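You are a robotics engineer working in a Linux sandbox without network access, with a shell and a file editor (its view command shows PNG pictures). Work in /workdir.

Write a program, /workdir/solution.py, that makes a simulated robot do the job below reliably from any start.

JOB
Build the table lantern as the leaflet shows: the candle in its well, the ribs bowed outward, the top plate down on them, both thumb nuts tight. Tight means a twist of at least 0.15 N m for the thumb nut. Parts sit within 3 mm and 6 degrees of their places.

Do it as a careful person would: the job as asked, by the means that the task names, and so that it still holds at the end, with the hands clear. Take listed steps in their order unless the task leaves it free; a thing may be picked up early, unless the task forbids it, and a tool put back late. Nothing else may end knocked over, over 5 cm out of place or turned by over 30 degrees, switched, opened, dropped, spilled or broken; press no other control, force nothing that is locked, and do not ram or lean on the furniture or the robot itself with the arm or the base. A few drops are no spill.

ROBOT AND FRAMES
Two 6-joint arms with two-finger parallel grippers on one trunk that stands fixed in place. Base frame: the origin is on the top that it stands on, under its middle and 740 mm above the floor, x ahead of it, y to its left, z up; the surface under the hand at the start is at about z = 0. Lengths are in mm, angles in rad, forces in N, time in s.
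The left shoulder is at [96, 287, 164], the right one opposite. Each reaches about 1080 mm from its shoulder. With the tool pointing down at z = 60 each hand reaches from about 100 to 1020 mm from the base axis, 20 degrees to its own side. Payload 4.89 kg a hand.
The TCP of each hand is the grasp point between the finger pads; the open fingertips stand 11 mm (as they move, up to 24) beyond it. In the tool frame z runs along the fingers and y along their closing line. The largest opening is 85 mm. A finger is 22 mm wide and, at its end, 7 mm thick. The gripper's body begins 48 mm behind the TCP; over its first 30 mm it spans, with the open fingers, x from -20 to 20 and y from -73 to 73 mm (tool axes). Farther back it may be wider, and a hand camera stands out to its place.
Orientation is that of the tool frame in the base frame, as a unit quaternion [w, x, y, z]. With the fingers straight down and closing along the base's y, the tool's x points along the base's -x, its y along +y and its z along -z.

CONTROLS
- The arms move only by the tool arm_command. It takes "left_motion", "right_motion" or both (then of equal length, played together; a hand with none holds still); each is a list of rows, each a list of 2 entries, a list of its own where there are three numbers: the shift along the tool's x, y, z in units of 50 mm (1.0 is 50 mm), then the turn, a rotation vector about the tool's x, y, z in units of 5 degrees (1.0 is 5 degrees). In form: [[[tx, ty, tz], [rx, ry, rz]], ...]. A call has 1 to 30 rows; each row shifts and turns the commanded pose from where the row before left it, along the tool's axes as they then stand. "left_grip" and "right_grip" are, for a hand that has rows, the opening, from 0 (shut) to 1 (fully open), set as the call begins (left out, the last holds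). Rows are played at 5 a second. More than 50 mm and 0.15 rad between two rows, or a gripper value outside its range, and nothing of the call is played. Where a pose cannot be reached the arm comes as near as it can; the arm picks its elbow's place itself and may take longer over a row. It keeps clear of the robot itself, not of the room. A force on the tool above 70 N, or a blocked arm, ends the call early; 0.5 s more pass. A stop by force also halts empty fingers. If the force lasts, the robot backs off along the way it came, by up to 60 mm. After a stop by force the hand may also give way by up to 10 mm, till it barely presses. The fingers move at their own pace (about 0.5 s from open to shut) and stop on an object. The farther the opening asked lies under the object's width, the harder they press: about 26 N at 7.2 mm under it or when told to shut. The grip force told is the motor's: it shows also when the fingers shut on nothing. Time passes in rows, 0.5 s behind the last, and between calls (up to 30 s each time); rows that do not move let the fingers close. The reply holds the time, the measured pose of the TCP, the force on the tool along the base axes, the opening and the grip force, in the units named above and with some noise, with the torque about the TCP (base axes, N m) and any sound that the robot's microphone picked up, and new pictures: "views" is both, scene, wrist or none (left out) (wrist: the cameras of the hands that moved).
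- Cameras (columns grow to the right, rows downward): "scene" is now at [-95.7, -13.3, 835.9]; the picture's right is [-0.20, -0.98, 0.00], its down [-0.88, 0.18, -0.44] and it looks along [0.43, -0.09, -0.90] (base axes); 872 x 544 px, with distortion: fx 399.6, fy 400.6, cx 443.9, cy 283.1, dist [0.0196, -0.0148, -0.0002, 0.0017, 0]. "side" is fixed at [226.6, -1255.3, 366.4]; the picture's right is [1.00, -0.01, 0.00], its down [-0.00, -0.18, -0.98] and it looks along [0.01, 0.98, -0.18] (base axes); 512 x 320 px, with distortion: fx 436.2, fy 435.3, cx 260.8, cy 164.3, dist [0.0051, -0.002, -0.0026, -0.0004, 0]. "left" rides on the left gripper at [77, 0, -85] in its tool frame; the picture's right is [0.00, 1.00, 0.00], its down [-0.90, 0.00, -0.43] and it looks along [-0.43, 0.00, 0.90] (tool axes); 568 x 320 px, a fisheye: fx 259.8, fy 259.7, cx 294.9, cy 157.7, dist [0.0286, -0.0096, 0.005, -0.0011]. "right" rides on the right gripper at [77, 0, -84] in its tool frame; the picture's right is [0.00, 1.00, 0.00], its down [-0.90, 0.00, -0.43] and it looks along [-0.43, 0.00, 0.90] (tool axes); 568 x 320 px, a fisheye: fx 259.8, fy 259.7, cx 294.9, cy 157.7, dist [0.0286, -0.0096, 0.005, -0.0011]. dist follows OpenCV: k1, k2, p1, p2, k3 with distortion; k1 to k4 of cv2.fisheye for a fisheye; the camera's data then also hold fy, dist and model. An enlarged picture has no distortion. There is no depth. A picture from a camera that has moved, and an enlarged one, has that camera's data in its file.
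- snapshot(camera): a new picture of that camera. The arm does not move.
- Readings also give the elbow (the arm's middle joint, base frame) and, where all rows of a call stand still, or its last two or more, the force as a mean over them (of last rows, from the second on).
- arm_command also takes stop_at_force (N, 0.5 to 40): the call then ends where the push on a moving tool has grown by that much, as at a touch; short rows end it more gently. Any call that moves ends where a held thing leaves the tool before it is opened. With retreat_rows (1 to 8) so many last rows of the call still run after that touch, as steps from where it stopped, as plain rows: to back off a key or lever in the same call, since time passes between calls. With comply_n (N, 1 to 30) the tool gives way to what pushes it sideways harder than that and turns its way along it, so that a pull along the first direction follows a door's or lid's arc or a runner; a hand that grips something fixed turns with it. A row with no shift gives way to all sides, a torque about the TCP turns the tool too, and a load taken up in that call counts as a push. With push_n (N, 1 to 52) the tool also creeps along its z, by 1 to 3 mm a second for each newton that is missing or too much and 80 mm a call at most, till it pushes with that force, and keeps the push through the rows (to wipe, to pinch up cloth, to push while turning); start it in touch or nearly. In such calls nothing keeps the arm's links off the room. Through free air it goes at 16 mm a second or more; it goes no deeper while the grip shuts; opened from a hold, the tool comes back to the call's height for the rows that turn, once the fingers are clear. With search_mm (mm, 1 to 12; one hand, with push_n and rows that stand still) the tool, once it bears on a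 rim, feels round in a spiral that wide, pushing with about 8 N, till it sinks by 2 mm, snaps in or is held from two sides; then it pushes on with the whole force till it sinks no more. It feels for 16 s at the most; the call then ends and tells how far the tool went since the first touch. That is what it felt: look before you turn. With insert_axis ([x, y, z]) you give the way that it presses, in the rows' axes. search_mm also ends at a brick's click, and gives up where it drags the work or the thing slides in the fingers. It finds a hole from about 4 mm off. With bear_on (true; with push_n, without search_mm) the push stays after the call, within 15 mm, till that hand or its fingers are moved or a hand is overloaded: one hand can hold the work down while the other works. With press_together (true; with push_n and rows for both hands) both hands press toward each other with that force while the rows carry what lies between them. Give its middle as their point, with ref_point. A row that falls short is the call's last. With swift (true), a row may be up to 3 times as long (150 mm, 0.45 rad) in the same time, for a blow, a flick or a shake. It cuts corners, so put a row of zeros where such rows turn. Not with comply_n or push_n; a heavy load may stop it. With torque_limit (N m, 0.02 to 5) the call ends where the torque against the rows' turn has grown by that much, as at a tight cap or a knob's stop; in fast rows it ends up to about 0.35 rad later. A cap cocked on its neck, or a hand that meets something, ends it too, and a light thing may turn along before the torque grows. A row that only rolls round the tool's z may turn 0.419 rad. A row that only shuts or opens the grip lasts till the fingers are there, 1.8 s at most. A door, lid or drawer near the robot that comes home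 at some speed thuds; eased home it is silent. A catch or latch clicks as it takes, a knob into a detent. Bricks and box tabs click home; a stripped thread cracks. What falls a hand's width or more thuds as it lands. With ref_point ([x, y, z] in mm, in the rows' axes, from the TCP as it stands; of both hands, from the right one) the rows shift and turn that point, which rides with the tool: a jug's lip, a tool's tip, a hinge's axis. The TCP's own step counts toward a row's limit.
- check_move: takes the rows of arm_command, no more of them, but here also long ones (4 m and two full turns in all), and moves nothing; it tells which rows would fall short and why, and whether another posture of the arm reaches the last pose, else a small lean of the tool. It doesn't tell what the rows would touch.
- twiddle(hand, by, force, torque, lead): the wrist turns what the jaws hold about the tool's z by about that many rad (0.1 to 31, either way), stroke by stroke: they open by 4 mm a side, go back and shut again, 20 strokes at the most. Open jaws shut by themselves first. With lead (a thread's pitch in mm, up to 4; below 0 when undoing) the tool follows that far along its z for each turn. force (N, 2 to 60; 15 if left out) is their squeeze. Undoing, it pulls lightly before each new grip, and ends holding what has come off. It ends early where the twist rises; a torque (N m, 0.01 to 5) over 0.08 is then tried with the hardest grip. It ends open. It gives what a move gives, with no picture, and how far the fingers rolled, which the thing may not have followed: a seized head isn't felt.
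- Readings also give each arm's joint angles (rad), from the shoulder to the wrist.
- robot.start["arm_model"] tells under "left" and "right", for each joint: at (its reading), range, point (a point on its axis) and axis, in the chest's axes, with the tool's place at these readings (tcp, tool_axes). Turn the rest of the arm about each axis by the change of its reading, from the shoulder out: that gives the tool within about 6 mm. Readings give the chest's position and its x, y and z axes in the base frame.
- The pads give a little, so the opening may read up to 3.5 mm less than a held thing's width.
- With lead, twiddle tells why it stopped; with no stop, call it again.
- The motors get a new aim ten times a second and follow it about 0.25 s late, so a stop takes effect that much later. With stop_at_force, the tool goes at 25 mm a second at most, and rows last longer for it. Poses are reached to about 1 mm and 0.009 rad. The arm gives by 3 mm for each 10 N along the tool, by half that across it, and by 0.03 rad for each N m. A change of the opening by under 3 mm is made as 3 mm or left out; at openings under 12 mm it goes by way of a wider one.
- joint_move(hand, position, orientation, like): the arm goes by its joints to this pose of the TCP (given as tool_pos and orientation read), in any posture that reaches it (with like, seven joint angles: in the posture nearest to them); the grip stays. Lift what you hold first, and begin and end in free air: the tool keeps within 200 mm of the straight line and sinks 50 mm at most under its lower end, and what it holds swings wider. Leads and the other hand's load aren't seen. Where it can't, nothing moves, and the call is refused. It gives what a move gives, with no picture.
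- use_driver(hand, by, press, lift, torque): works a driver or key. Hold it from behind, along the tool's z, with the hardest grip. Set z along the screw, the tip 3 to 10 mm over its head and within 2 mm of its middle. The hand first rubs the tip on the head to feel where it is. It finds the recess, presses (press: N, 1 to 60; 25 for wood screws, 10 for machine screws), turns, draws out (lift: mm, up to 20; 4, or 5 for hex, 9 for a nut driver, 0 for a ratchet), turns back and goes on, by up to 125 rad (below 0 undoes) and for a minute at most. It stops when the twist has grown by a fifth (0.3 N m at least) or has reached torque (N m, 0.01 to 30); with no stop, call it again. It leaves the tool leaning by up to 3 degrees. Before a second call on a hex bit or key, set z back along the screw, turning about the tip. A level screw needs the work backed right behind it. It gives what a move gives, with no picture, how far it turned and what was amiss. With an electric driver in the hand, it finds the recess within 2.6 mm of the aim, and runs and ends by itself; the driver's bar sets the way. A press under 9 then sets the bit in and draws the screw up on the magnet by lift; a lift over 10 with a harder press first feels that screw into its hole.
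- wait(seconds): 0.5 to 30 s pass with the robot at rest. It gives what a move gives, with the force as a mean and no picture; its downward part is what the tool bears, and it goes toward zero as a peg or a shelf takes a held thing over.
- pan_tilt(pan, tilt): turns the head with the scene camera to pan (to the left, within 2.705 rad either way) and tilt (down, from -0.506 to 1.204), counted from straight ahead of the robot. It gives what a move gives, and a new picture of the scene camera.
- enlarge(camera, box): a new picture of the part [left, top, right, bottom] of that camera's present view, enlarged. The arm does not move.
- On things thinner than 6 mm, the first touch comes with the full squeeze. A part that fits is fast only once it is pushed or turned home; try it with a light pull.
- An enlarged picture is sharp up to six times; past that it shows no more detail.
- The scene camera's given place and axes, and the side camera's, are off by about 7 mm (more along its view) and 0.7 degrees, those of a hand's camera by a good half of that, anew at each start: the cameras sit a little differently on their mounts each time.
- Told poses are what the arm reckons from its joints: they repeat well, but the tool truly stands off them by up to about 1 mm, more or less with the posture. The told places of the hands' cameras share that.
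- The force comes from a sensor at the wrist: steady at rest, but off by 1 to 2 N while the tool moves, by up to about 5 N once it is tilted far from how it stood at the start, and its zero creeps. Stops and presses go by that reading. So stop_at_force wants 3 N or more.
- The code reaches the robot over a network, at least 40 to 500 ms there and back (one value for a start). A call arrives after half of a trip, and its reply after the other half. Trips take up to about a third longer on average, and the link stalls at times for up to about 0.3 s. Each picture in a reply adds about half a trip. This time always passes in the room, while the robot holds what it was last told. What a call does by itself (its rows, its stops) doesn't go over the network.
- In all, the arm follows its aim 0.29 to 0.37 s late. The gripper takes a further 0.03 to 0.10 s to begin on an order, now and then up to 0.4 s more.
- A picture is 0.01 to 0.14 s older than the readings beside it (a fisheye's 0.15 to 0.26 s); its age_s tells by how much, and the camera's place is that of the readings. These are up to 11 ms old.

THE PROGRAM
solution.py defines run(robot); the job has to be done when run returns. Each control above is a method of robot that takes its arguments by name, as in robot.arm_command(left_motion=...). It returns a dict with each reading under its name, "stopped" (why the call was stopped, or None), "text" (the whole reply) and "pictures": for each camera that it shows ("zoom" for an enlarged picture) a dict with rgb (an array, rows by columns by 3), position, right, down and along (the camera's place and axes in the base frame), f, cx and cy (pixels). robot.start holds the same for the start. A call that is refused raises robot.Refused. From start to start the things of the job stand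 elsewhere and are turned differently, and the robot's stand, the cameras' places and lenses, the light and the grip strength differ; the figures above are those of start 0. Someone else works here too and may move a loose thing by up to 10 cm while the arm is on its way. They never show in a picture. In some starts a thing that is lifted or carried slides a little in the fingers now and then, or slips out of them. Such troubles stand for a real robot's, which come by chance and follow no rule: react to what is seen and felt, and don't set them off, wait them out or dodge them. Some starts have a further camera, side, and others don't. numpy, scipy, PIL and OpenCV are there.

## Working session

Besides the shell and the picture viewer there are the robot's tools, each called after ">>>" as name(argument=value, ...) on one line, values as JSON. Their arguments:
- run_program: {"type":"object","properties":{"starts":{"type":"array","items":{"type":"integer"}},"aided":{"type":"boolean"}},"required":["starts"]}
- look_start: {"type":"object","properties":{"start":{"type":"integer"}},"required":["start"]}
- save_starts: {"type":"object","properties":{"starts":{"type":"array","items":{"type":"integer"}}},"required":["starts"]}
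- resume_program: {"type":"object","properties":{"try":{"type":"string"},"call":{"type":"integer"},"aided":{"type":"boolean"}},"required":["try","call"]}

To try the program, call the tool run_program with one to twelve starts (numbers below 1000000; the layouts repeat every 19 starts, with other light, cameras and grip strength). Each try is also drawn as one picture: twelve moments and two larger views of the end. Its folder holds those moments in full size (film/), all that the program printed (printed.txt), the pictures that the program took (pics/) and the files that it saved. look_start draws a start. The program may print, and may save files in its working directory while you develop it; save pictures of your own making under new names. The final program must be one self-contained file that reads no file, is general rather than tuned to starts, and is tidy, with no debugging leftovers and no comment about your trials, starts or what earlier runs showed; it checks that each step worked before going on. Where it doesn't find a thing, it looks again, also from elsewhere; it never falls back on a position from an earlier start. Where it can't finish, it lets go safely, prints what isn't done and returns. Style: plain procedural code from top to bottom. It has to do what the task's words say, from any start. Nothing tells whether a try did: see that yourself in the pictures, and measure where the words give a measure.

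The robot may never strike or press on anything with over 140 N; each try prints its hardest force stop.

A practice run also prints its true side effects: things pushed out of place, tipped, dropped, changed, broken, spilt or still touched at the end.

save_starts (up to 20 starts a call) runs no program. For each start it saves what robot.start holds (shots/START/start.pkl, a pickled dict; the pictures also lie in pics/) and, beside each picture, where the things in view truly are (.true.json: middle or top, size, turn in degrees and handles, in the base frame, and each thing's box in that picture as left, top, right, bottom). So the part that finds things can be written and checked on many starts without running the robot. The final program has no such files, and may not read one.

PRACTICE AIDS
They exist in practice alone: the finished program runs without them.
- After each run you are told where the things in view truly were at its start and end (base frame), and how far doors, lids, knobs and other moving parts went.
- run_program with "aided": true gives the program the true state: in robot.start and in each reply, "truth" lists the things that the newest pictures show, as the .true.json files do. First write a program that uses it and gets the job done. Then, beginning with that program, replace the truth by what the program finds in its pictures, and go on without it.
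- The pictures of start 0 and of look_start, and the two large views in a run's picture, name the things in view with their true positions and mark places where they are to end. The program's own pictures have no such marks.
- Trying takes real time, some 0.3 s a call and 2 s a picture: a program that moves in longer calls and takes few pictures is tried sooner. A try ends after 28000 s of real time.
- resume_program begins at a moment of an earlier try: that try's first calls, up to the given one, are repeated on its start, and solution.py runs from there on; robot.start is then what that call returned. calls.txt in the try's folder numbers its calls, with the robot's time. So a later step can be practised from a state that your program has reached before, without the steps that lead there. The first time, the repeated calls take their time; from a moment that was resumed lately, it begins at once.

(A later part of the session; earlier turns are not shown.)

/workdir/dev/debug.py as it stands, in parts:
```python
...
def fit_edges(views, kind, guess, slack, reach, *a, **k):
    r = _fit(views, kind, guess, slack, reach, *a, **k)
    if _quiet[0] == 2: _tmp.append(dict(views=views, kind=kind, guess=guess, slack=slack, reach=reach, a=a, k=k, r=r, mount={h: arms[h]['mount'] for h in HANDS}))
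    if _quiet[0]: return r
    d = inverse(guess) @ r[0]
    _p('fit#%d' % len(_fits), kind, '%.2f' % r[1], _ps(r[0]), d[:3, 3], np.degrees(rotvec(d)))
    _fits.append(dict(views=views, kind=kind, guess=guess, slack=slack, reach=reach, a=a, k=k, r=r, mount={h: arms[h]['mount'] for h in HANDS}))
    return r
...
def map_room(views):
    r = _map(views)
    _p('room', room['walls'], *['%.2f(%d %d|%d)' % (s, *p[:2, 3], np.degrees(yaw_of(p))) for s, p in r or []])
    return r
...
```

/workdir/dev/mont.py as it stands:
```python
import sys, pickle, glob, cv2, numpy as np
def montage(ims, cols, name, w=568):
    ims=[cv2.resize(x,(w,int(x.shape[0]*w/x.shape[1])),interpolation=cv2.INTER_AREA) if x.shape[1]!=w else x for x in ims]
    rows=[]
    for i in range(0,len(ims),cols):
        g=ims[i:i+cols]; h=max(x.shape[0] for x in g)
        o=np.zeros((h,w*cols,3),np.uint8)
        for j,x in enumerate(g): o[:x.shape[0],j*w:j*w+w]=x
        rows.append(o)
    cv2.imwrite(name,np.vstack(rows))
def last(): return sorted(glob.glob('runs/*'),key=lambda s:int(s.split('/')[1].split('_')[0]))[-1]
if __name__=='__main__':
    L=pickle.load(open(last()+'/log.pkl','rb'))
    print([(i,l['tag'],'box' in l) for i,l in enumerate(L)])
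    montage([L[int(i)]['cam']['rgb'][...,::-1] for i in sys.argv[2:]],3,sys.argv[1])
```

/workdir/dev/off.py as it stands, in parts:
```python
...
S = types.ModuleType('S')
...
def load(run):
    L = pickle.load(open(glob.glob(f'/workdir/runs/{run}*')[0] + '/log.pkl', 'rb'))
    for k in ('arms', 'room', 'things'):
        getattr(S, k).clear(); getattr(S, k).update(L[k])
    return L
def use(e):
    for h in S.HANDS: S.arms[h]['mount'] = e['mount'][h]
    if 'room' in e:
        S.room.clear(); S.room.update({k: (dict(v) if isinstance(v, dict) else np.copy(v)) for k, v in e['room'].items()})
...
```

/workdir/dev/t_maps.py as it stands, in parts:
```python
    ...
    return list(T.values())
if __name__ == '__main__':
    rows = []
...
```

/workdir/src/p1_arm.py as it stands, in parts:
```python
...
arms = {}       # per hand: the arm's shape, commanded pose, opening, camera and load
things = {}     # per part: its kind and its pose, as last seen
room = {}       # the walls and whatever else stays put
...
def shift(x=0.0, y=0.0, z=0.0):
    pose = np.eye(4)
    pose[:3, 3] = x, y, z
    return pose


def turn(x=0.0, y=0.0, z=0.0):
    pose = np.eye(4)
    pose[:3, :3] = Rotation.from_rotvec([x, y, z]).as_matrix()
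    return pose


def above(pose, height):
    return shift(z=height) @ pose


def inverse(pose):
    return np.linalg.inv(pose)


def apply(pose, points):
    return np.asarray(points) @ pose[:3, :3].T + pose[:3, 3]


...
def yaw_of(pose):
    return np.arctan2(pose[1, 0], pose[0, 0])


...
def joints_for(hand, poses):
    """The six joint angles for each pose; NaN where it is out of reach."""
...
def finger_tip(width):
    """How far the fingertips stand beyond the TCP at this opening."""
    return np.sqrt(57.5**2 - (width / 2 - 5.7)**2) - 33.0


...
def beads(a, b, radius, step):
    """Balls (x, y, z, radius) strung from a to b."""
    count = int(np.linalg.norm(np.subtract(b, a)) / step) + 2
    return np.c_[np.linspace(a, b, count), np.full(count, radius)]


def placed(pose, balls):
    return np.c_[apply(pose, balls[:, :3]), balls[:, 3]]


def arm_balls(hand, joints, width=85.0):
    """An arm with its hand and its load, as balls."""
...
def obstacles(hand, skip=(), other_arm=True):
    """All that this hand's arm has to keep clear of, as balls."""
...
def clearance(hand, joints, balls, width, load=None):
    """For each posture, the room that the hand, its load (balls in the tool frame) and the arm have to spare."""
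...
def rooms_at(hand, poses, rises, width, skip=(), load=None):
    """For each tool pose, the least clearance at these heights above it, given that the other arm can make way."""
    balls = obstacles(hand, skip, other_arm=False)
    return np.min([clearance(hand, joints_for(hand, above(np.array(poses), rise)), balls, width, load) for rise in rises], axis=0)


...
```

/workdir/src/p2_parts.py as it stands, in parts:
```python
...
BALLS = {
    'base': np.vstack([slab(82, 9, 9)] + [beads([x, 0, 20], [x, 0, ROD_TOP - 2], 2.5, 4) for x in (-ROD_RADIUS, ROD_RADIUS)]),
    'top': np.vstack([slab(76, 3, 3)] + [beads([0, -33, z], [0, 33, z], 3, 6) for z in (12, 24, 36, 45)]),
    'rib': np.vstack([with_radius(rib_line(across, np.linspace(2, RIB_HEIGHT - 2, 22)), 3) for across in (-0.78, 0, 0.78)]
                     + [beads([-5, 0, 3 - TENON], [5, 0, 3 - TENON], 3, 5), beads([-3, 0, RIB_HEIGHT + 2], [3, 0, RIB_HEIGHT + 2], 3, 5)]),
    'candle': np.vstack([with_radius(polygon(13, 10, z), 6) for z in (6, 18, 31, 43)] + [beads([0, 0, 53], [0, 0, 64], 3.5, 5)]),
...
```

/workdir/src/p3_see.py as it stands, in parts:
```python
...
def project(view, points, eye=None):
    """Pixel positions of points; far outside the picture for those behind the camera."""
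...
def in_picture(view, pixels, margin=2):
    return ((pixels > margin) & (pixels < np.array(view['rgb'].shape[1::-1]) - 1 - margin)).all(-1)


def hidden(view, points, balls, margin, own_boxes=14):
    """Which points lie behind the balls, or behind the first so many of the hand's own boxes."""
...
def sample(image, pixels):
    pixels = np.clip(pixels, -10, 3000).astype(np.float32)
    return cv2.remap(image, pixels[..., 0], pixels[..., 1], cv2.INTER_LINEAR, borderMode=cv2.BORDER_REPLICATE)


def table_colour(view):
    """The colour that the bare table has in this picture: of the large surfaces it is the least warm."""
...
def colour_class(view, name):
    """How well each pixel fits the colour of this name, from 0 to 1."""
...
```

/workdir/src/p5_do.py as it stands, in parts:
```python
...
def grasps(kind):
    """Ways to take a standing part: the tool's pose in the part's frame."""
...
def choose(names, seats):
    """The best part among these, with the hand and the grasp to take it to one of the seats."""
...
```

View /workdir/tmp/a.png

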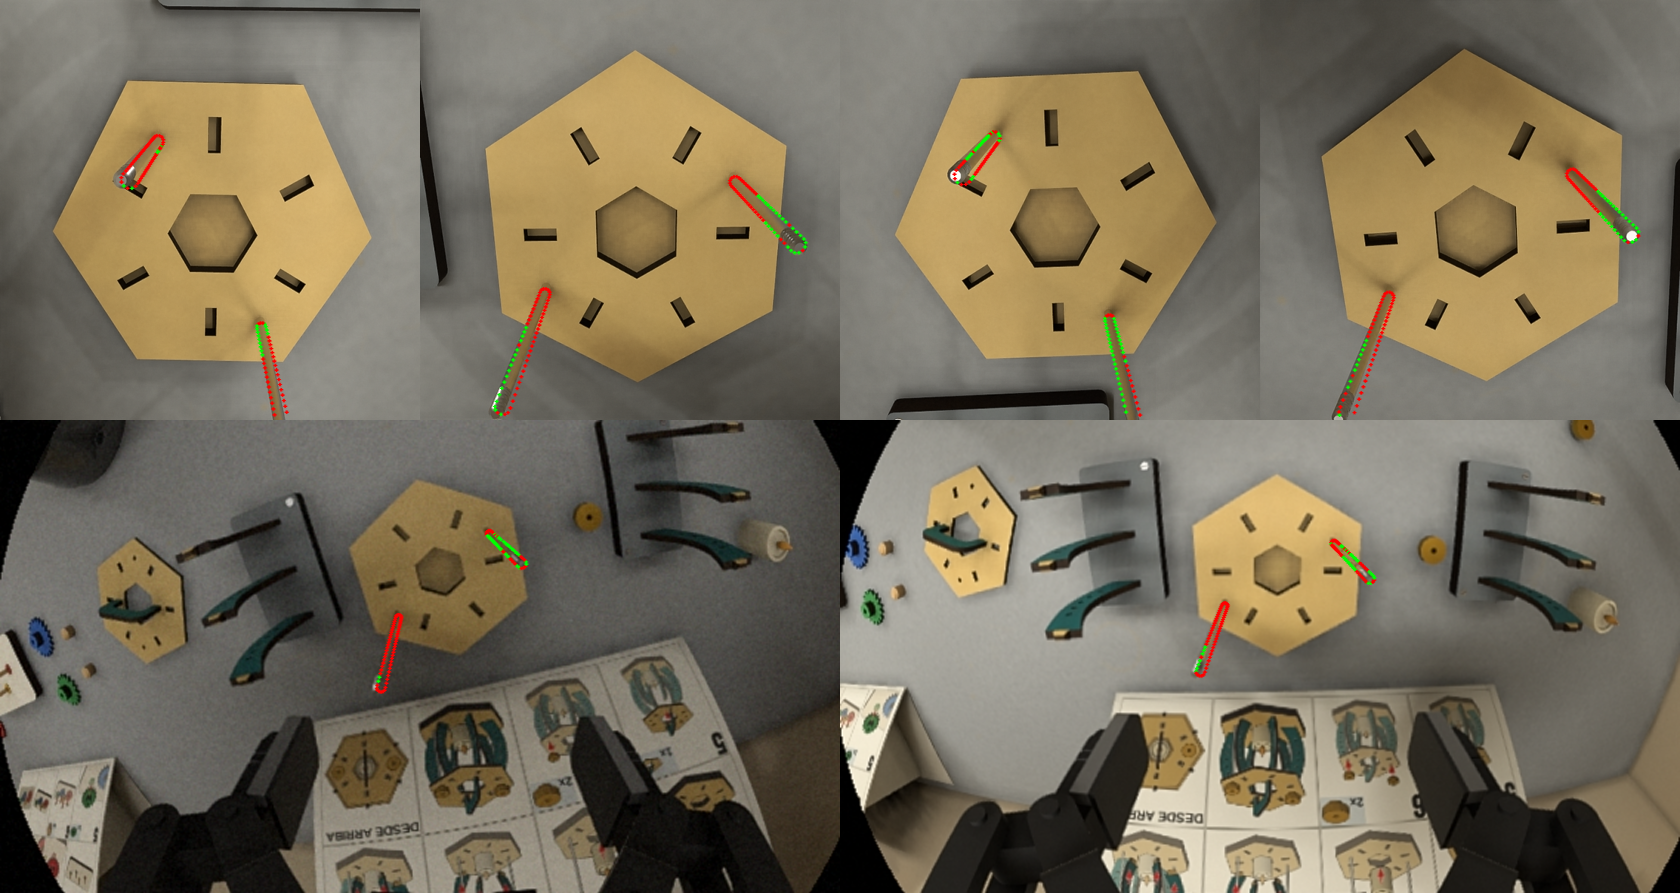

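```bash
cd /workdir; cat > dev/t3.py <<'E'
import sys; sys.path.insert(0,'/workdir/dev')
from off import *
ims=[]
for run,idx in (('033_start108',10),('033_start104',5)):
    L=load(run); use(L['spots'][1]); v=L['spots'][1]['views'][idx]
    k=5; x0,y0=150,185
    im=cv2.resize(np.ascontiguousarray(v['rgb'][y0:y0+85,x0:x0+290,::-1]),None,fx=k,fy=k,interpolation=cv2.INTER_CUBIC)
    im=(255*(im/255.)**0.6).astype(np.uint8)
    tip=S.finger_tip(85)
    for s in (-1,1):
        for x in (-11,11):
            for y in (42.5,49.5):
                for z in (tip,tip-37.5):
                    p=S.project(v,S.apply(v['tool'],[[x,s*y,z]]))[0]
                    cv2.circle(im,tuple(np.round(((p-[x0,y0]+0.5)*k-0.5)*16).astype(int)),30,(0,0,255),-1,cv2.LINE_AA,4)
    ims.append(im)
cv2.imwrite('/workdir/tmp/a.png',np.vstack(ims))
E
python3 dev/t3.py
```

```text
(no output)
```

View /workdir/tmp/a.png

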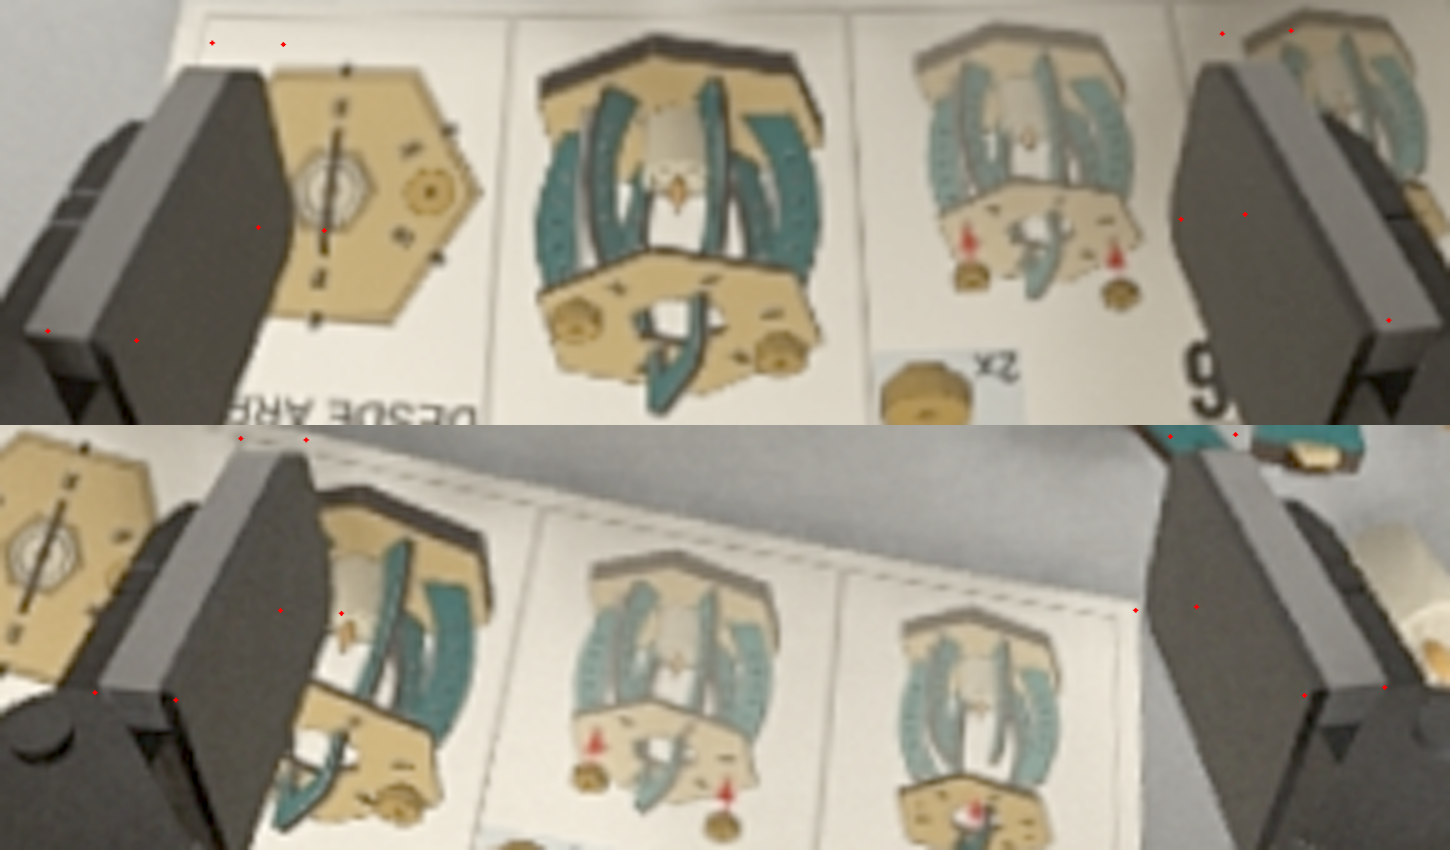

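```bash
cd /workdir; cat > dev/t3.py <<'E'
import sys; sys.path.insert(0,'/workdir/dev')
from off import *
def ybias(L,h):
    out=[]
    for f in L['fits']:
        if len(f['a'])==2 and f['kind']=='rib' and f['r'][1]>0.6 and f['views'][0]['hand']==h:
            v=f['views'][0]
            p,sh,_=S.fit_edges([v],f['kind'],f['r'][0],[2,2,2,0.01,0.01,0.01],2.5,*f['a'])
            hold=S.inverse(v['tool'])@p
            return (hold@[20,0,110,1])[1]
    return np.nan
for st in (102,103,105,107,108,111,112):
    L=load('033_start%d'%st)
    cal=[f for f in L['fits'] if f['kind']=='base' and f['k'].get('mount_slack') is not None][::2]
    for f in cal:
        h=f['views'][0]['hand']; out=[]
        snaps=[v for v in L['spots'][1]['views'][4:] if v['hand']==h][:len(f['views'])]
        for views,bs in ((f['views'],[20,20,0.3,.002,.002,.2]),(snaps,[20,20,0.3,.002,.002,.2]),(f['views'],[20,20,0.3,.02,.02,.2]),(f['views'][:4],[20,20,0.3,.02,.02,.2])):
            S.arms[h]['mount']=S.arms[h]['told mount']; base=f['r'][0]
            for reach in (10,2):
                base,share,err=S.fit_edges(views,'base',base,bs,reach,mount_slack=[4,4,4,.01,.01,.01]); S.arms[h]['mount']=S.arms[h]['mount']@err
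            d=S.arms[h]['mount']@S.inverse(S.arms[h]['told mount'])
            out.append('%.2f y%5.1f %s t%.2f'%(share,ybias(L,h),d[:3,3].round(1),np.degrees(np.arccos(base[2,2]))))
        print(st,h[0],' | '.join(out))
E
python3 dev/t3.py
```

```text
102 r 0.89 y -1.4 [0.2 6.7 1.7] t0.02 | 0.98 y -0.7 [0.8 7.4 1.8] t0.05 | 0.89 y -1.4 [0.2 6.6 1.7] t0.01 | 0.96 y -0.5 [1.  7.6 2. ] t0.06
102 l 1.00 y  0.1 [-3.5  1.2 -1.3] t0.05 | 1.00 y  0.7 [-2.7  1.8 -1.4] t0.05 | 1.00 y  0.1 [-3.5  1.2 -1.3] t0.07 | 1.00 y  0.1 [-3.1  1.2 -1.2] t0.10
103 r 0.97 y -0.5 [-0.1 -1.  -4.3] t0.03 | 0.99 y -0.2 [ 0.6 -0.6 -4.2] t0.04 | 0.97 y -0.5 [-0.1 -1.  -4.3] t0.05 | 0.96 y -0.1 [ 0.6 -0.6 -4.1] t0.09
103 l 0.93 y -1.2 [ 1.2 -1.  -2.5] t0.04 | 0.99 y -0.8 [ 2.4 -0.6 -2.4] t0.05 | 0.93 y -1.2 [ 1.2 -1.  -2.5] t0.08 | 0.98 y  0.2 [ 2.   0.4 -2.2] t0.07
105 r 0.99 y -0.7 [ 3.5 -3.1 -2.2] t0.11 | 0.99 y -0.1 [ 3.6 -2.5 -2.1] t0.10 | 0.99 y -0.7 [ 3.6 -3.1 -2.2] t0.15 | 1.00 y -0.1 [ 4.1 -2.6 -2. ] t0.14
105 l 0.99 y  1.0 [-1.9 -2.   6.6] t0.07 | 0.99 y  0.3 [-1.5 -2.6  6.7] t0.05 | 1.00 y  1.0 [-1.8 -1.9  6.6] t0.11 | 1.00 y -0.2 [-2.3 -3.   6.5] t0.11
107 r 0.93 y -0.9 [-0.9  0.4  8.1] t0.13 | 1.00 y -0.0 [-1.2  1.3  8.1] t0.11 | 0.93 y -0.9 [-0.8  0.4  8.1] t0.19 | 0.98 y -0.2 [-0.3  1.1  8.2] t0.16
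107 l 0.82 y -1.5 [  2.3  -3.1 -10.1] t0.13 | 0.99 y -0.4 [  2.9  -1.9 -10.3] t0.05 | 0.82 y -1.4 [  2.3  -3.  -10.1] t0.19 | 0.88 y -0.6 [  2.5  -2.1 -10. ] t0.08
108 r 0.78 y -0.9 [-0.  -3.4 -0.6] t0.09 | 0.99 y -0.2 [ 0.5 -2.7 -0.5] t0.05 | 0.79 y -1.0 [-0.2 -3.5 -0.6] t0.17 | 0.81 y -0.3 [ 0.7 -3.  -0.4] t0.11
108 l 0.87 y -1.9 [-3.8 -2.8  1. ] t0.16 | 0.99 y -0.7 [-3.3 -1.6  1. ] t0.11 | 0.88 y -2.0 [-3.7 -2.9  1. ] t0.28 | 0.99 y  0.1 [-3.2 -0.6  1.3] t0.29
111 r 0.76 y -1.8 [ 3.3 -0.   1.3] t0.06 | 0.98 y -0.7 [3.6 1.1 1.5] t0.05 | 0.75 y -1.8 [3.4 0.  1.3] t0.09 | 0.88 y  0.0 [4.6 1.8 1.8] t0.03
111 l 0.83 y -1.6 [-3.1  0.4 -3. ] t0.09 | 0.98 y -0.7 [-3.7  1.3 -2.9] t0.05 | 0.82 y -2.0 [-2.4 -0.  -2.9] t0.33 | 0.90 y -0.5 [-2.   1.4 -2.6] t0.20
112 r 0.95 y -1.2 [ 2.2 -3.7 -3. ] t0.04 | 1.00 y -0.3 [ 2.8 -2.9 -3. ] t0.04 | 0.95 y -1.2 [ 2.2 -3.7 -3. ] t0.03 | 1.00 y  0.1 [ 2.7 -2.5 -2.8] t0.03
112 l 1.00 y -0.3 [-2.1 -0.3  0.7] t0.11 | 1.00 y  0.1 [-1.4  0.1  0.7] t0.07 | 1.00 y -0.3 [-1.9 -0.3  0.7] t0.17 | 1.00 y  0.0 [-2.  -0.1  0.7] t0.15
```

```bash
cd /workdir; cat > dev/t3.py <<'E'
import sys; sys.path.insert(0,'/workdir/dev')
from off import *
def ybias(L,h):
    for f in L['fits']:
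        if len(f['a'])==2 and f['kind']=='rib' and f['r'][1]>0.6 and f['views'][0]['hand']==h:
            v=f['views'][0]
            p,sh,_=S.fit_edges([v],f['kind'],f['r'][0],[2,2,2,0.01,0.01,0.01],2.5,*f['a'])
            return (S.inverse(v['tool'])@p@[20,0,110,1])[1]
    return np.nan
data=[]
for st in range(101,113):
    L=load('033_start%d'%st)
    cal=[f for f in L['fits'] if f['kind']=='base' and f['k'].get('mount_slack') is not None][::2]
    for f in cal:
        h=f['views'][0]['hand']
        snaps=[v for v in L['spots'][1]['views'][4:] if v['hand']==h][:len(f['views'])]
        S.arms[h]['mount']=S.arms[h]['told mount']; base=f['r'][0]
        for reach in (10,2):
            base,share,err=S.fit_edges(f['views'][:4],'base',base,[20,20,0.3,.02,.02,.2],reach,mount_slack=[4,4,4,.01,.01,.01]); S.arms[h]['mount']=S.arms[h]['mount']@err
        data.append(dict(st=st,h=h,mount=S.arms[h]['mount'],told=S.arms[h]['told mount'],snaps=[{k:x for k,x in v.items() if k!='tones'} for v in snaps],y=ybias(L,h)))
pickle.dump(data,open('/workdir/tmp/fing.pkl','wb'))
E
python3 dev/t3.py; cat > dev/t4.py <<'E'
import sys; sys.path.insert(0,'/workdir/dev')
from off import *
data=pickle.load(open('/workdir/tmp/fing.pkl','rb'))
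# average rectified view of the pad's inner face and side face
S.arms.update(left={},right={})
tot=[]
for kind in ('inner','side'):
  for s in (-1,1):
    acc=[]
    for d in data:
        S.arms[d['h']]['mount']=d['mount']
        for v in d['snaps']:
            z,u=np.meshgrid(np.arange(20,-35,-0.1),np.arange(-15,15,0.1),indexing='ij')
            P=np.dstack([u,0*u+s*42.5,z]) if kind=='inner' else np.dstack([0*u+11,s*(u+45),z])
            acc.append(S.sample(v['rgb'],S.project(v,S.apply(v['tool'],P))).astype(np.float32))
    im=np.mean(acc,0)[...,::-1].clip(0,255).astype(np.uint8).copy()
    for k in range(0,551,50): cv2.line(im,(0,k),(8,k),(0,0,255))
    for k in range(0,301,50): cv2.line(im,(k,0),(k,8),(0,0,255))
    tot.append(im)
cv2.imwrite('/workdir/tmp/a.png',np.hstack(tot))
print(np.array([d['y'] for d in data]))
E
python3 dev/t4.py
```

```text
[  nan   nan -0.55  0.11 -0.1   0.19  0.02 -0.3  -0.06 -0.19   nan   nan -0.24 -0.57 -0.34  0.1   0.44   nan   nan  0.35  0.   -0.53  0.12  0.01]
```

View /workdir/tmp/a.png

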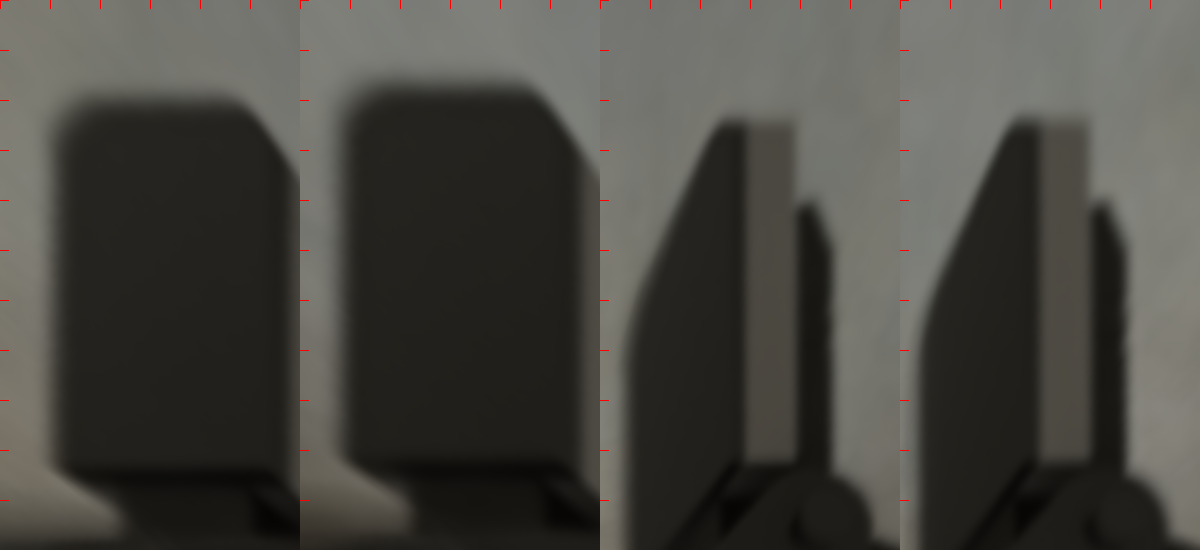

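```bash
cd /workdir; cat > dev/plan.py <<'E'
import sys; sys.path.insert(0,'/workdir/dev')
from off import *
def plot(ax_size=460, extra=(), title=''):
    k=ax_size/1300; im=np.full((int(900*k),ax_size,3),255,np.uint8)
    def P(p): return (int((650-p[1])*k),int((800-p[0])*k))
    def balls(b,c):
        for x in b[np.argsort(b[:,2])]: cv2.circle(im,P(x),max(1,int(x[3]*k)),c,1)
    for key,b in S.room['fixed'].items(): balls(b,(170,170,170))
    for n,t in S.things.items(): balls(S.placed(t['pose'],S.BALLS[t['kind']]),{'rib':(128,128,0),'nut':(0,0,255),'candle':(255,0,255)}.get(t['kind'],(0,160,220)))
    for h in S.HANDS: cv2.circle(im,P(S.arms[h]['foot']),int(76*k),(255,0,0),1)
    for b in extra: balls(b,(255,120,0))
    cv2.line(im,P([S.room['walls'][0],700]),P([S.room['walls'][0],-700]),(0,0,0)); cv2.line(im,P([800,S.room['walls'][1]]),P([-100,S.room['walls'][1]]),(0,0,0))
    cv2.putText(im,title,(3,14),0,0.5,(0,0,0)); return im
if __name__=='__main__':
    ims=[]
    for st in (101,111,112,104,109,102):
        L=load('033_start%d'%st); ims.append(plot(520,[S.arm_balls(h,S.joints_for(h,S.arms[h]['aim']))[::2] for h in S.HANDS if np.isfinite(S.joints_for(h,S.arms[h]['aim'])).all()],str(st)))
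    cv2.imwrite('/workdir/tmp/a.png',np.vstack([np.hstack(ims[:3]),np.hstack(ims[3:])]))
E
python3 dev/plan.py; python3 - <<'E'
import json
for n in range(19):
    t=json.load(open(f'/workdir/shots/{n}/pics/000_scene.true.json')) if 0 else None
import glob
print(glob.glob('/workdir/shots/6/*'), glob.glob('/workdir/shots/6/pics/*'))
E
```

```text
['/workdir/shots/6/start.pkl', '/workdir/shots/6/pics'] ['/workdir/shots/6/pics/000_scene.png', '/workdir/shots/6/pics/000_left.json', '/workdir/shots/6/pics/000_left.png', '/workdir/shots/6/pics/000_side.true.json', '/workdir/shots/6/pics/000_scene.json', '/workdir/shots/6/pics/000_scene.true.json', '/workdir/shots/6/pics/000_right.true.json', '/workdir/shots/6/pics/000_right.png', '/workdir/shots/6/pics/000_left.true.json', '/workdir/shots/6/pics/000_side.json', '/workdir/shots/6/pics/000_right.json', '/workdir/shots/6/pics/000_side.png']
```

View /workdir/tmp/a.png

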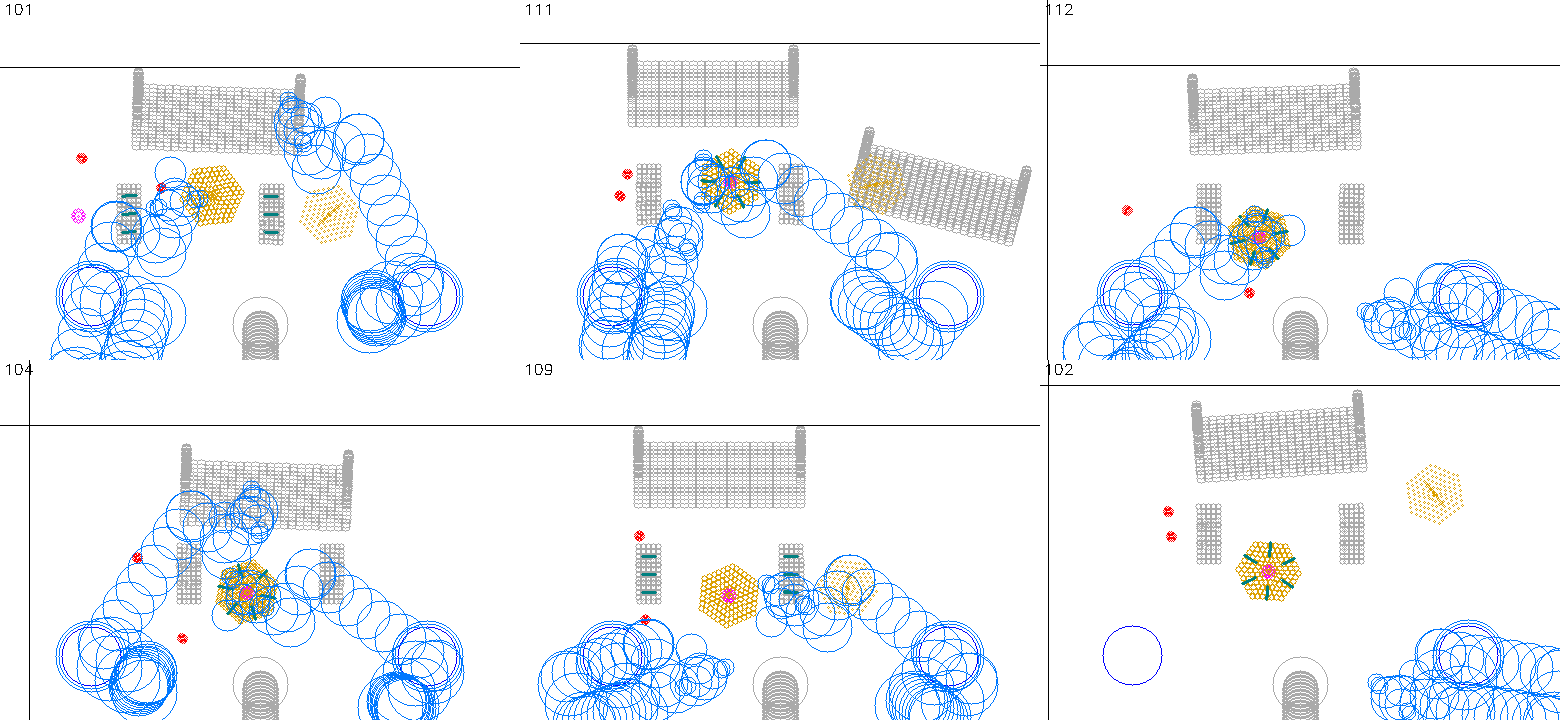

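```bash
cd /workdir; for s in 101 102 103 104 105 106 107 108 109 110 111 112; do echo -n "$s "; grep " room " runs/033_start$s/log.txt | cut -c11- | tail -2 | tr '\n' ' '; echo; done; python3 -c "
import json
t=json.load(open('/workdir/shots/16/pics/000_scene.true.json')); print(json.dumps(t)[:1500])"; tail -25 runs/033_start104/log.txt | cut -c1-170
```

```text
101 room [632. 724.] 0.86(408 104|-2) 0.53(416 -632|-2) 0.46(60 -268|-29) room [632. 724.] 0.87(412 108|-2) 0.52(416 -636|-2) 0.39(184 -284|-6) 
102 room [736. 628.] 0.86(504 48|2) 0.45(456 -500|28) 0.31(128 -8|-22) room [736. 628.] 0.86(500 44|4) 0.47(456 -492|26) 0.27(124 -12|-29) 
103 room [736. 576.] 0.90(512 4|0) 0.48(152 -128|-24) 0.29(724 -332|-6) room [736. 580.] 0.86(512 4|0) 0.40(152 -120|-29) 0.28(724 -340|-6) 
104 room [636. 576.] 0.78(372 -32|-2) 0.40(384 -508|15) 0.27(80 -280|-29) room [636. 576.] 0.81(372 -12|-2) 0.48(264 -444|-29) 0.29(624 -320|-6) 
105 room [736. 684.] 0.94(524 116|0) 0.64(232 -200|-22) 0.43(520 -660|-2) room [736. 684.] 0.91(524 116|0) 0.57(356 -344|-29) 0.30(28 460|29) 
106 room [741.62 560.  ] 0.71(460 16|-4) 0.41(308 -508|-13) 0.37(196 292|29) room [741.62 568.  ] 0.74(464 16|-4) 0.47(308 -504|-18) 0.34(724 -340|-2) 
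107 room [736. 576.] 0.94(504 80|-4) 0.45(300 -292|29) 0.35(716 -340|-4) room [736. 576.] 0.92(508 80|-4) 0.51(320 -440|-15) 0.35(716 -336|-4) 
108 room [680. 530.] 0.90(472 -52|0) 0.53(216 -336|-4) 0.25(292 284|-28) room [684. 530.] 0.87(472 -52|0) 0.42(220 -388|-4) 0.25(-36 452|-2) 
109 room [636. 728.] 0.89(420 160|0) 0.51(420 -632|-2) 0.43(164 -284|2) room [636. 728.] 0.89(424 152|0) 0.51(420 -632|-2) 0.44(164 -284|2) 
110 room [740. 652.] 0.89(516 48|0) 0.42(520 -660|-2) 0.26(724 504|-6) room [740. 680.] 0.80(516 48|-2) 0.46(260 -576|-18) 0.35(224 -196|9) 
111 room [692.   716.74] 0.91(476 164|0) 0.51(476 -640|-2) 0.49(100 104|24) room [692. 724.] 0.83(476 168|0) 0.55(228 -372|-13) 0.45(476 -660|4) 
112 room [636. 632.] 0.89(412 68|2) 0.40(168 -224|19) 0.34(424 -660|-2) room [636. 632.] 0.84(412 60|2) 0.49(180 -412|-9) 0.26(84 252|12) 
{"time_s": 0.0, "things": [{"name": "lantern base", "centre": [345.0, 123.0, 78.0], "size": [164.0, 142.0, 156.0], "yaw": 119.0, "tilt": 0, "foot_top_z": [0.0, 156.0], "box": [363, 219, 469, 327]}, {"name": "electric candle", "centre": [154.0, 214.0, 35.0], "size": [38.0, 38.0, 69.0], "yaw": 117.0, "tilt": 0, "foot_top_z": [0.0, 69.0], "box": [311, 370, 344, 405]}, {"name": "lantern rib", "centre": [270.0, 327.0, 75.0], "size": [41.0, 6.0, 137.0], "yaw": 90.0, "tilt": 0, "foot_top_z": [7.0, 144.0], "box": [241, 266, 283, 302]}, {"name": "lantern rib", "centre": [315.0, 327.0, 75.0], "size": [41.0, 6.0, 137.0], "yaw": 90.0, "tilt": 0, "foot_top_z": [7.0, 144.0], "box": [248, 235, 289, 273]}, {"name": "lantern rib", "centre": [360.0, 327.0, 75.0], "size": [41.0, 6.0, 137.0], "yaw": 90.0, "tilt": 0, "foot_top_z": [7.0, 144.0], "box": [257, 204, 296, 245]}, {"name": "lantern rib", "centre": [270.0, -27.0, 75.0], "size": [41.0, 6.0, 137.0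], "yaw": -90.0, "tilt": 0, "foot_top_z": [7.0, 144.0], "box": [497, 305, 531, 338]}, {"name": "lantern rib", "centre": [315.0, -27.0, 75.0], "size": [41.0, 6.0, 137.0], "yaw": -90.0, "tilt": 0, "foot_top_z": [7.0, 144.0], "box": [501, 272, 535, 307]}, {"name": "lantern rib", "centre": [360.0, -27.0, 75.0], "size": [41.0, 6.0, 137.0], "yaw": -90.0, "tilt": 0, "foot_top_z": [7.0, 144.0], "box": [505, 240, 538, 276]}, {"name": "top plate", "centre": [337.0, -241.0, 24.0], "size": [152.0, 132.0, 48.0], "yaw": 71.0, "tilt": 0, "foot_top_z": [0.0, 48.0
 265  505 choose [nut 1 nut 2] [24]
 265  505  -> [nut 1 right (0.0 0.0 26.0|165.0 t0.0)]
 265  505 take  right nut 1 (0.0 0.0 26.0|165.0 t0.0)
 266  510  TROUBLE the right arm has no free way
 266  510 recover 
 268  516 choose [nut 1 nut 2] [24]
 268  516  -> [nut 1 right (0.0 0.0 26.0|165.0 t0.0)]
 268  516 take  right nut 1 (0.0 0.0 26.0|165.0 t0.0)
 269  520  TROUBLE the right arm has no free way
 269  520 recover 
 271  527 choose [nut 1 nut 2] [24]
 271  527  -> [nut 1 right (0.0 0.0 26.0|165.0 t0.0)]
 271  527 take  right nut 1 (0.0 0.0 26.0|165.0 t0.0)
 272  531  TROUBLE the right arm has no free way
 272  531 recover 
Traceback (most recent call last):
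  File "solution.py", line 1493, in run
    try: _run(_Robot(robot))
  File "solution.py", line 1399, in run
    install(robot, loose('nut'), vacant([shift(x, 0, PLATE_TOP) @ turn(z=yaw) for x in (-ROD_RADIUS, ROD_RADIUS) for yaw in ALL_ROUND]))
  File "solution.py", line 1379, in install
    raise Trouble(f'gave up on the {things[names[0]]["kind"]}')
<run_path>.Trouble: gave up on the nut

 274  538 end; real 595 cpu 89
```

```bash
cd /workdir; cat > dev/t5.py <<'E'
import sys; sys.path.insert(0,'/workdir/dev')
from off import *
S_map=S.map_room
for st in range(101,113):
    L=load('033_start%d'%st); out=[]
    for sp in L['spots'][:2]:
        use(sp); views=sp['views']
        for score,pose in S.map_room(views):
            if score<0.36: continue
            pts=S.apply(pose,np.vstack([S.beads([18,y,8],[160,y,256],14,20) for y in np.linspace(-202,202,22)])[:,:3])
            t=[];p=[]
            for v in views:
                px=S.project(v,pts); ok=S.in_picture(v,px)&~S.hidden(v,pts,v['bodies'],3)
                if ok.any(): t+=list(S.sample(S.colour_class(v,'table'),px[ok][None])[0])
            out.append('%.2f(%d %d|%d) T%.2f n%d'%(score,*pose[:2,3],np.degrees(S.yaw_of(pose)),np.mean(t) if t else -1,len(t)))
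        out.append('||')
    print(st,*out)
E
python3 dev/t5.py
```

```text
101 0.86(408 104|-2) T0.00 n977 0.53(416 -632|-2) T0.00 n661 0.46(60 -268|-29) T0.35 n167 || 0.87(412 108|-2) T0.01 n2234 0.52(416 -636|-2) T0.00 n673 0.39(184 -284|-6) T0.39 n1280 ||
102 0.86(504 48|2) T0.03 n1085 0.45(456 -500|28) T0.30 n432 || 0.86(500 44|4) T0.02 n1787 0.47(456 -492|26) T0.30 n656 ||
103 0.90(512 4|0) T0.01 n1261 0.48(152 -128|-24) T0.50 n233 || 0.86(512 4|0) T0.01 n2145 0.40(152 -120|-29) T0.43 n2348 ||
104 0.78(372 -32|-2) T0.02 n1100 0.40(384 -508|15) T0.39 n478 || 0.81(372 -12|-2) T0.01 n2020 0.48(264 -444|-29) T0.45 n513 ||
105 0.94(524 116|0) T0.00 n819 0.64(232 -200|-22) T0.29 n162 0.43(520 -660|-2) T0.01 n275 || 0.91(524 116|0) T0.00 n1529 0.57(356 -344|-29) T0.36 n351 ||
106 0.71(460 16|-4) T0.08 n720 0.41(308 -508|-13) T0.41 n284 0.37(196 292|29) T0.35 n113 || 0.74(464 16|-4) T0.04 n1471 0.47(308 -504|-18) T0.30 n574 ||
107 0.94(504 80|-4) T0.00 n1140 0.45(300 -292|29) T0.70 n390 || 0.92(508 80|-4) T0.01 n2025 0.51(320 -440|-15) T0.46 n718 ||
108 0.90(472 -52|0) T0.00 n962 0.53(216 -336|-4) T0.56 n541 || 0.87(472 -52|0) T0.01 n1932 0.42(220 -388|-4) T0.38 n1779 ||
109 0.89(420 160|0) T0.00 n632 0.51(420 -632|-2) T0.00 n667 0.43(164 -284|2) T0.56 n392 || 0.89(424 152|0) T0.01 n1323 0.51(420 -632|-2) T0.00 n680 0.44(164 -284|2) T0.48 n1195 ||
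110 0.89(516 48|0) T0.01 n548 0.42(520 -660|-2) T0.01 n277 || 0.90(516 48|0) T0.01 n606 0.50(224 -336|2) T0.35 n176 0.42(520 -660|-2) T0.01 n277 ||
111 0.91(476 164|0) T0.01 n642 0.51(476 -640|-2) T0.00 n652 0.49(100 104|24) T0.65 n251 || 0.83(476 168|0) T0.03 n1734 0.55(228 -372|-13) T0.53 n770 0.45(476 -660|4) T0.00 n657 ||
112 0.89(412 68|2) T0.02 n830 0.40(168 -224|19) T0.67 n236 || 0.84(412 60|2) T0.02 n1726 0.49(180 -412|-9) T0.48 n477 ||
```

```bash
cd /workdir; cat > dev/t6.py <<'E'
import sys; sys.path.insert(0,'/workdir/dev')
from plan import *
L=load('033_start104'); hand='right'
name,hand,grasp=S.choose(['nut 1','nut 2'],[S.shift(x, 0, S.PLATE_TOP) @ S.turn(z=yaw) for x in (-53,53) for yaw in S.ALL_ROUND]) if 0 else ('nut 1','right',S.grasps('nut')[5])
for g in S.grasps('nut'):
    goal=S.things['nut 1']['pose']@g
    print(ps(goal), S.joints_for(hand,goal)[0], S.rooms_at(hand,[goal],(0,),39,['nut 1']), S.rooms_at(hand,[goal],(60,),39,['nut 1']), S.clearance(hand,S.joints_for(hand,S.above(goal,60)),S.obstacles(hand),39), 'left', S.rooms_at('left',[goal],(0,60),39,['nut 1']))
print({h:(S.joints_for(h,S.arms[h]['aim']),ps(S.arms[h]['aim'])) for h in S.HANDS})
print(S.arms['left']['foot'],{k:S.arms['left'][k] for k in ('upper','fore','offset','wrist','tool','range')})
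E
python3 dev/t6.py; grep -n "choose\|TROUBLE\|-> .nut" runs/033_start104/log.txt | sed -n 9,16p;  grep -B6 -A3 TROUBLE runs/033_start109/log.txt | head -30 | cut -c1-150
```

```text
(103.7 193.8 26.0|-169.9 t0.0) [1.28 0.52 1.79 2.31 1.57 1.1 ] [25.36] [37.16] [14.44] left [-1000.]
(103.7 193.8 26.0|-139.9 t0.0) [1.28 0.52 1.79 2.31 1.57 0.58] [25.36] [37.16] [10.75] left [-1000.]
(103.7 193.8 26.0|-109.9 t0.0) [1.28 0.52 1.79 2.31 1.57 0.06] [25.36] [37.16] [10.8] left [-1000.]
(103.7 193.8 26.0|-79.9 t0.0) [ 1.28  0.52  1.79  2.31  1.57 -0.47] [25.36] [37.16] [20.9] left [-1000.]
(103.7 193.8 26.0|-49.9 t0.0) [ 1.28  0.52  1.79  2.31  1.57 -0.99] [25.36] [33.49] [20.18] left [-1000.]
(103.7 193.8 26.0|-19.9 t0.0) [ 1.28  0.52  1.79  2.31  1.57 -1.51] [25.36] [37.16] [20.16] left [-1000.]
(103.7 193.8 26.0|10.1 t0.0) [ 1.28  0.52  1.79  2.31  1.57 -2.04] [25.36] [37.16] [20.9] left [-1000.]
(103.7 193.8 26.0|40.1 t0.0) [ 1.28  0.52  1.79  2.31  1.57 -2.56] [25.36] [37.16] [10.75] left [-1000.]
(103.7 193.8 26.0|70.1 t0.0) [ 1.28  0.52  1.79  2.31  1.57 -3.08] [-1000.] [-1000.] [-1000.] left [-1000.]
(103.7 193.8 26.0|100.1 t0.0) [1.28 0.52 1.79 2.31 1.57 2.68] [25.36] [37.16] [-3.46] left [-1000.]
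(103.7 193.8 26.0|130.1 t0.0) [1.28 0.52 1.79 2.31 1.57 2.15] [25.36] [37.16] [-20.65] left [-1000.]
(103.7 193.8 26.0|160.1 t0.0) [1.28 0.52 1.79 2.31 1.57 1.63] [25.36] [37.16] [-20.54] left [-1000.]
{'left': (array([[ 0.6 ,  0.1 ,  1.3 ,  1.4 ,  1.57, -0.79]]), '(420.7 11.0 411.5|100.3 t0.0)'), 'right': (array([[ 0.94, -0.08,  1.75,  1.68,  1.57,  1.67]]), '(219.5 30.4 304.9|138.1 t0.3)')}
[ 60.  420.1 164.1] {'upper': np.float64(425.03772924486), 'fore': np.float64(391.9473175660245), 'offset': np.float64(-134.0149), 'wrist': np.float64(100.01492000000002), 'tool': np.float64(242.09025), 'range': array([[-2.97,  2.97],
       [-1.66,  1.95],
       [ 0.03,  2.86],
       [-1.15,  4.76],
       [-2.97,  2.97],
       [-3.05,  3.05]])}
188: 249  446 choose [nut 1 nut 2] [24]
189: 249  446  -> [nut 1 right (0.0 0.0 26.0|165.0 t0.0)]
191: 251  459  TROUBLE the right arm has no free way
193: 253  462 choose [nut 1 nut 2] [24]
194: 253  462  -> [nut 1 right (0.0 0.0 26.0|165.0 t0.0)]
196: 254  467  TROUBLE the right arm has no free way
198: 256  473 choose [nut 1 nut 2] [24]
199: 256  473  -> [nut 1 right (0.0 0.0 26.0|165.0 t0.0)]
  41   78    cand 0.90+0.58=1.48 (360.2 351.4 0.0|-6.9 t0.0) 
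  41   78    cand 0.84+0.70=1.54 (150.9 337.2 0.0|-1.4 t0.0) 
  41   78  -> [(150.9 337.2 0.0|-1.4 t0.0) (360.2 351.4 0.0|-6.9 t0.0)]
  41   78 choose [candle] [24]
  41   78  -> [candle right (0.0 0.0 40.0|-120.0 t0.0)]
  41   78 take  right candle (0.0 0.0 40.0|-120.0 t0.0)
  43   97  TROUBLE the right arm has no free way
  43   97 recover 
  45  100 choose [candle] [24]
  45  100  -> [candle right (0.0 0.0 40.0|-120.0 t0.0)]
--
  71  148 choose [rib 1 rib 2 rib 3 rib 4 rib 5 rib 6] [(41.6 24.0 18.0|30.0 t0.0) (0.0 48.0 18.0|90.0 t0.0) (-41.6 24.0 18.0|150.0 t0.0)]
  71  148  -> [rib 2 right (20.0 0.0 105.0|180.0 t0.0)]
  71  148 take  right rib 2 (20.0 0.0 105.0|180.0 t0.0)
  74  155  fit#20 rib 0.76 (219.3 -20.8 18.1|-90.1 t0.2) [ 0.62 -0.1   0.09] [-0.15  0.08  0.14]
  77  162  play right {'stop_at_force': 10} (219.5 -40.7 123.9|90.0 t0.2) short [ 0.59 -0.38  0.51] F [-0.1, 0.4, 0.2] w 17.2 
  79  164   load#21 rib 0.94 (first 0.94) (219.4 -20.8 18.3|-90.2 t0.3) [-0.19  0.23  0.27] [-0.1   0.16 -0.11] 
  81  169  TROUBLE the rib 2 has slipped out of the fingers
  81  169 recover 
  83  172  find_again  rib 2
  83  172   look_over  [219.53 -20.51 0] 300 ..
--
  88  181    -> right
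  89  181   spot#5 rib 3
  89  181     cand 0.58+0.21=0.79 (303.2 -21.3 18.0|-72.0 t0.0) 
  89  181     cand 0.55+0.16=0.71 (243.2 34.5 18.0|39.5 t0.0) no
  89  181     cand 0.46+0.25=0.72 (267.3 -20.9 18.0|-69.1 t0.0) no
  89  181     cand 0.43+0.14=0.58 (264.2 49.9 18.0|-144.6 t0.0) no
  89  181   TROUBLE cannot find the rib 2 again
```

```bash
cd /workdir; grep -A12 "spot#2 rib" runs/033_start106/log.txt | cut -c11-110; grep -B3 -A12 "TROUBLE" runs/033_start110/log.txt | sed -n 1,22p | cut -c11-130; cat > dev/t6.py <<'E'
import sys; sys.path.insert(0,'/workdir/dev')
from plan import *
L=load('033_start106'); sp=L['spots'][2]; use(sp)
ims=[]
for i in (5,11,12):
    v=sp['views'][i]
    ims.append(np.vstack([v['rgb'][...,::-1],np.dstack([S.colour_class(v,'teal'),S.colour_class(v,'rib'),S.colour_class(v,'table')]).__mul__(255).astype(np.uint8)]))
cv2.imwrite('/workdir/tmp/a.png',np.hstack(ims))
print([S.table_colour(v) for v in sp['views']])
E
python3 dev/t6.py
```

```text
 spot#2 rib 13
   cand 0.45+0.67=1.12 (410.2 169.3 18.0|88.8 t0.0) 
   cand 0.42+0.24=0.67 (417.4 -169.8 18.0|-106.9 t0.0) no
   cand 0.36+0.52=0.89 (320.6 169.4 18.0|91.0 t0.0) 
   cand 0.36+0.47=0.83 (365.2 169.7 18.0|90.3 t0.0) 
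   cand 0.36+0.49=0.84 (319.5 -171.0 18.0|-89.0 t0.0) 
   cand 0.34+0.43=0.77 (365.0 -169.9 18.0|-89.5 t0.0) 
 look_over  [300 300 0] 330
  -> right
 spot#3 rib 14
   cand 0.45+0.67=1.11 (410.2 169.3 18.0|88.8 t0.0) 
   cand 0.42+0.24=0.67 (417.4 -169.8 18.0|-106.9 t0.0) no
   cand 0.37+0.52=0.89 (320.6 169.4 18.0|91.0 t0.0) 
 -> [rib 6 left (20.0 0.0 105.0|180.0 t0.0)]
take  left rib 6 (20.0 0.0 105.0|180.0 t0.0)
 fit#40 rib 0.11 (401.6 -54.4 18.0|-62.6 t0.0) [-3.62  0.96 -0.01] [ 0.03 -0.01  6.84]
 TROUBLE the rib 6 is not where it was
recover 
 find_again  rib 6
  look_over  [401.99 -58.17 0] 300 ..
   -> left
  look_over  [401.99 -58.17 0] 300 [0.   0.52 1.05 1.57 2.09 2.62]
   -> left
  look_over  [401.99 -58.17 0] 300 [3.14 3.67 4.19 4.71 5.24 5.76]
   -> left
  spot#6 rib 3
    cand 0.58+0.25=0.83 (403.1 -70.0 18.0|-75.0 t0.0) 
    cand 0.44+0.12=0.56 (518.2 17.7 18.0|25.5 t0.0) no
    cand 0.38+0.15=0.53 (519.1 -26.2 18.0|-21.1 t0.0) no

 -> [rib 6 left (20.0 0.0 105.0|180.0 t0.0)]
take  left rib 6 (20.0 0.0 105.0|180.0 t0.0)
 fit#41 rib 0.28 (404.7 -70.8 18.0|-76.0 t0.0) [1.18 1.27 0.01] [-0.01  0.   -1.01]
 TROUBLE the rib 6 is not where it was
recover 
[array([232., 230., 214.], dtype=float32), array([165., 163., 157.], dtype=float32), array([170.5, 169. , 163. ], dtype=float32), array([155., 153., 147.], dtype=float32), array([138., 136., 130.], dtype=float32), array([125., 124., 118.], dtype=float32), array([139., 137., 131.], dtype=float32), array([129., 127., 121.], dtype=float32), array([139., 140., 136.], dtype=float32), array([162., 164., 161.], dtype=float32), array([166., 169., 167.], dtype=float32), array([145., 146., 144.], dtype=float32), array([151., 153., 150.], dtype=float32)]
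```

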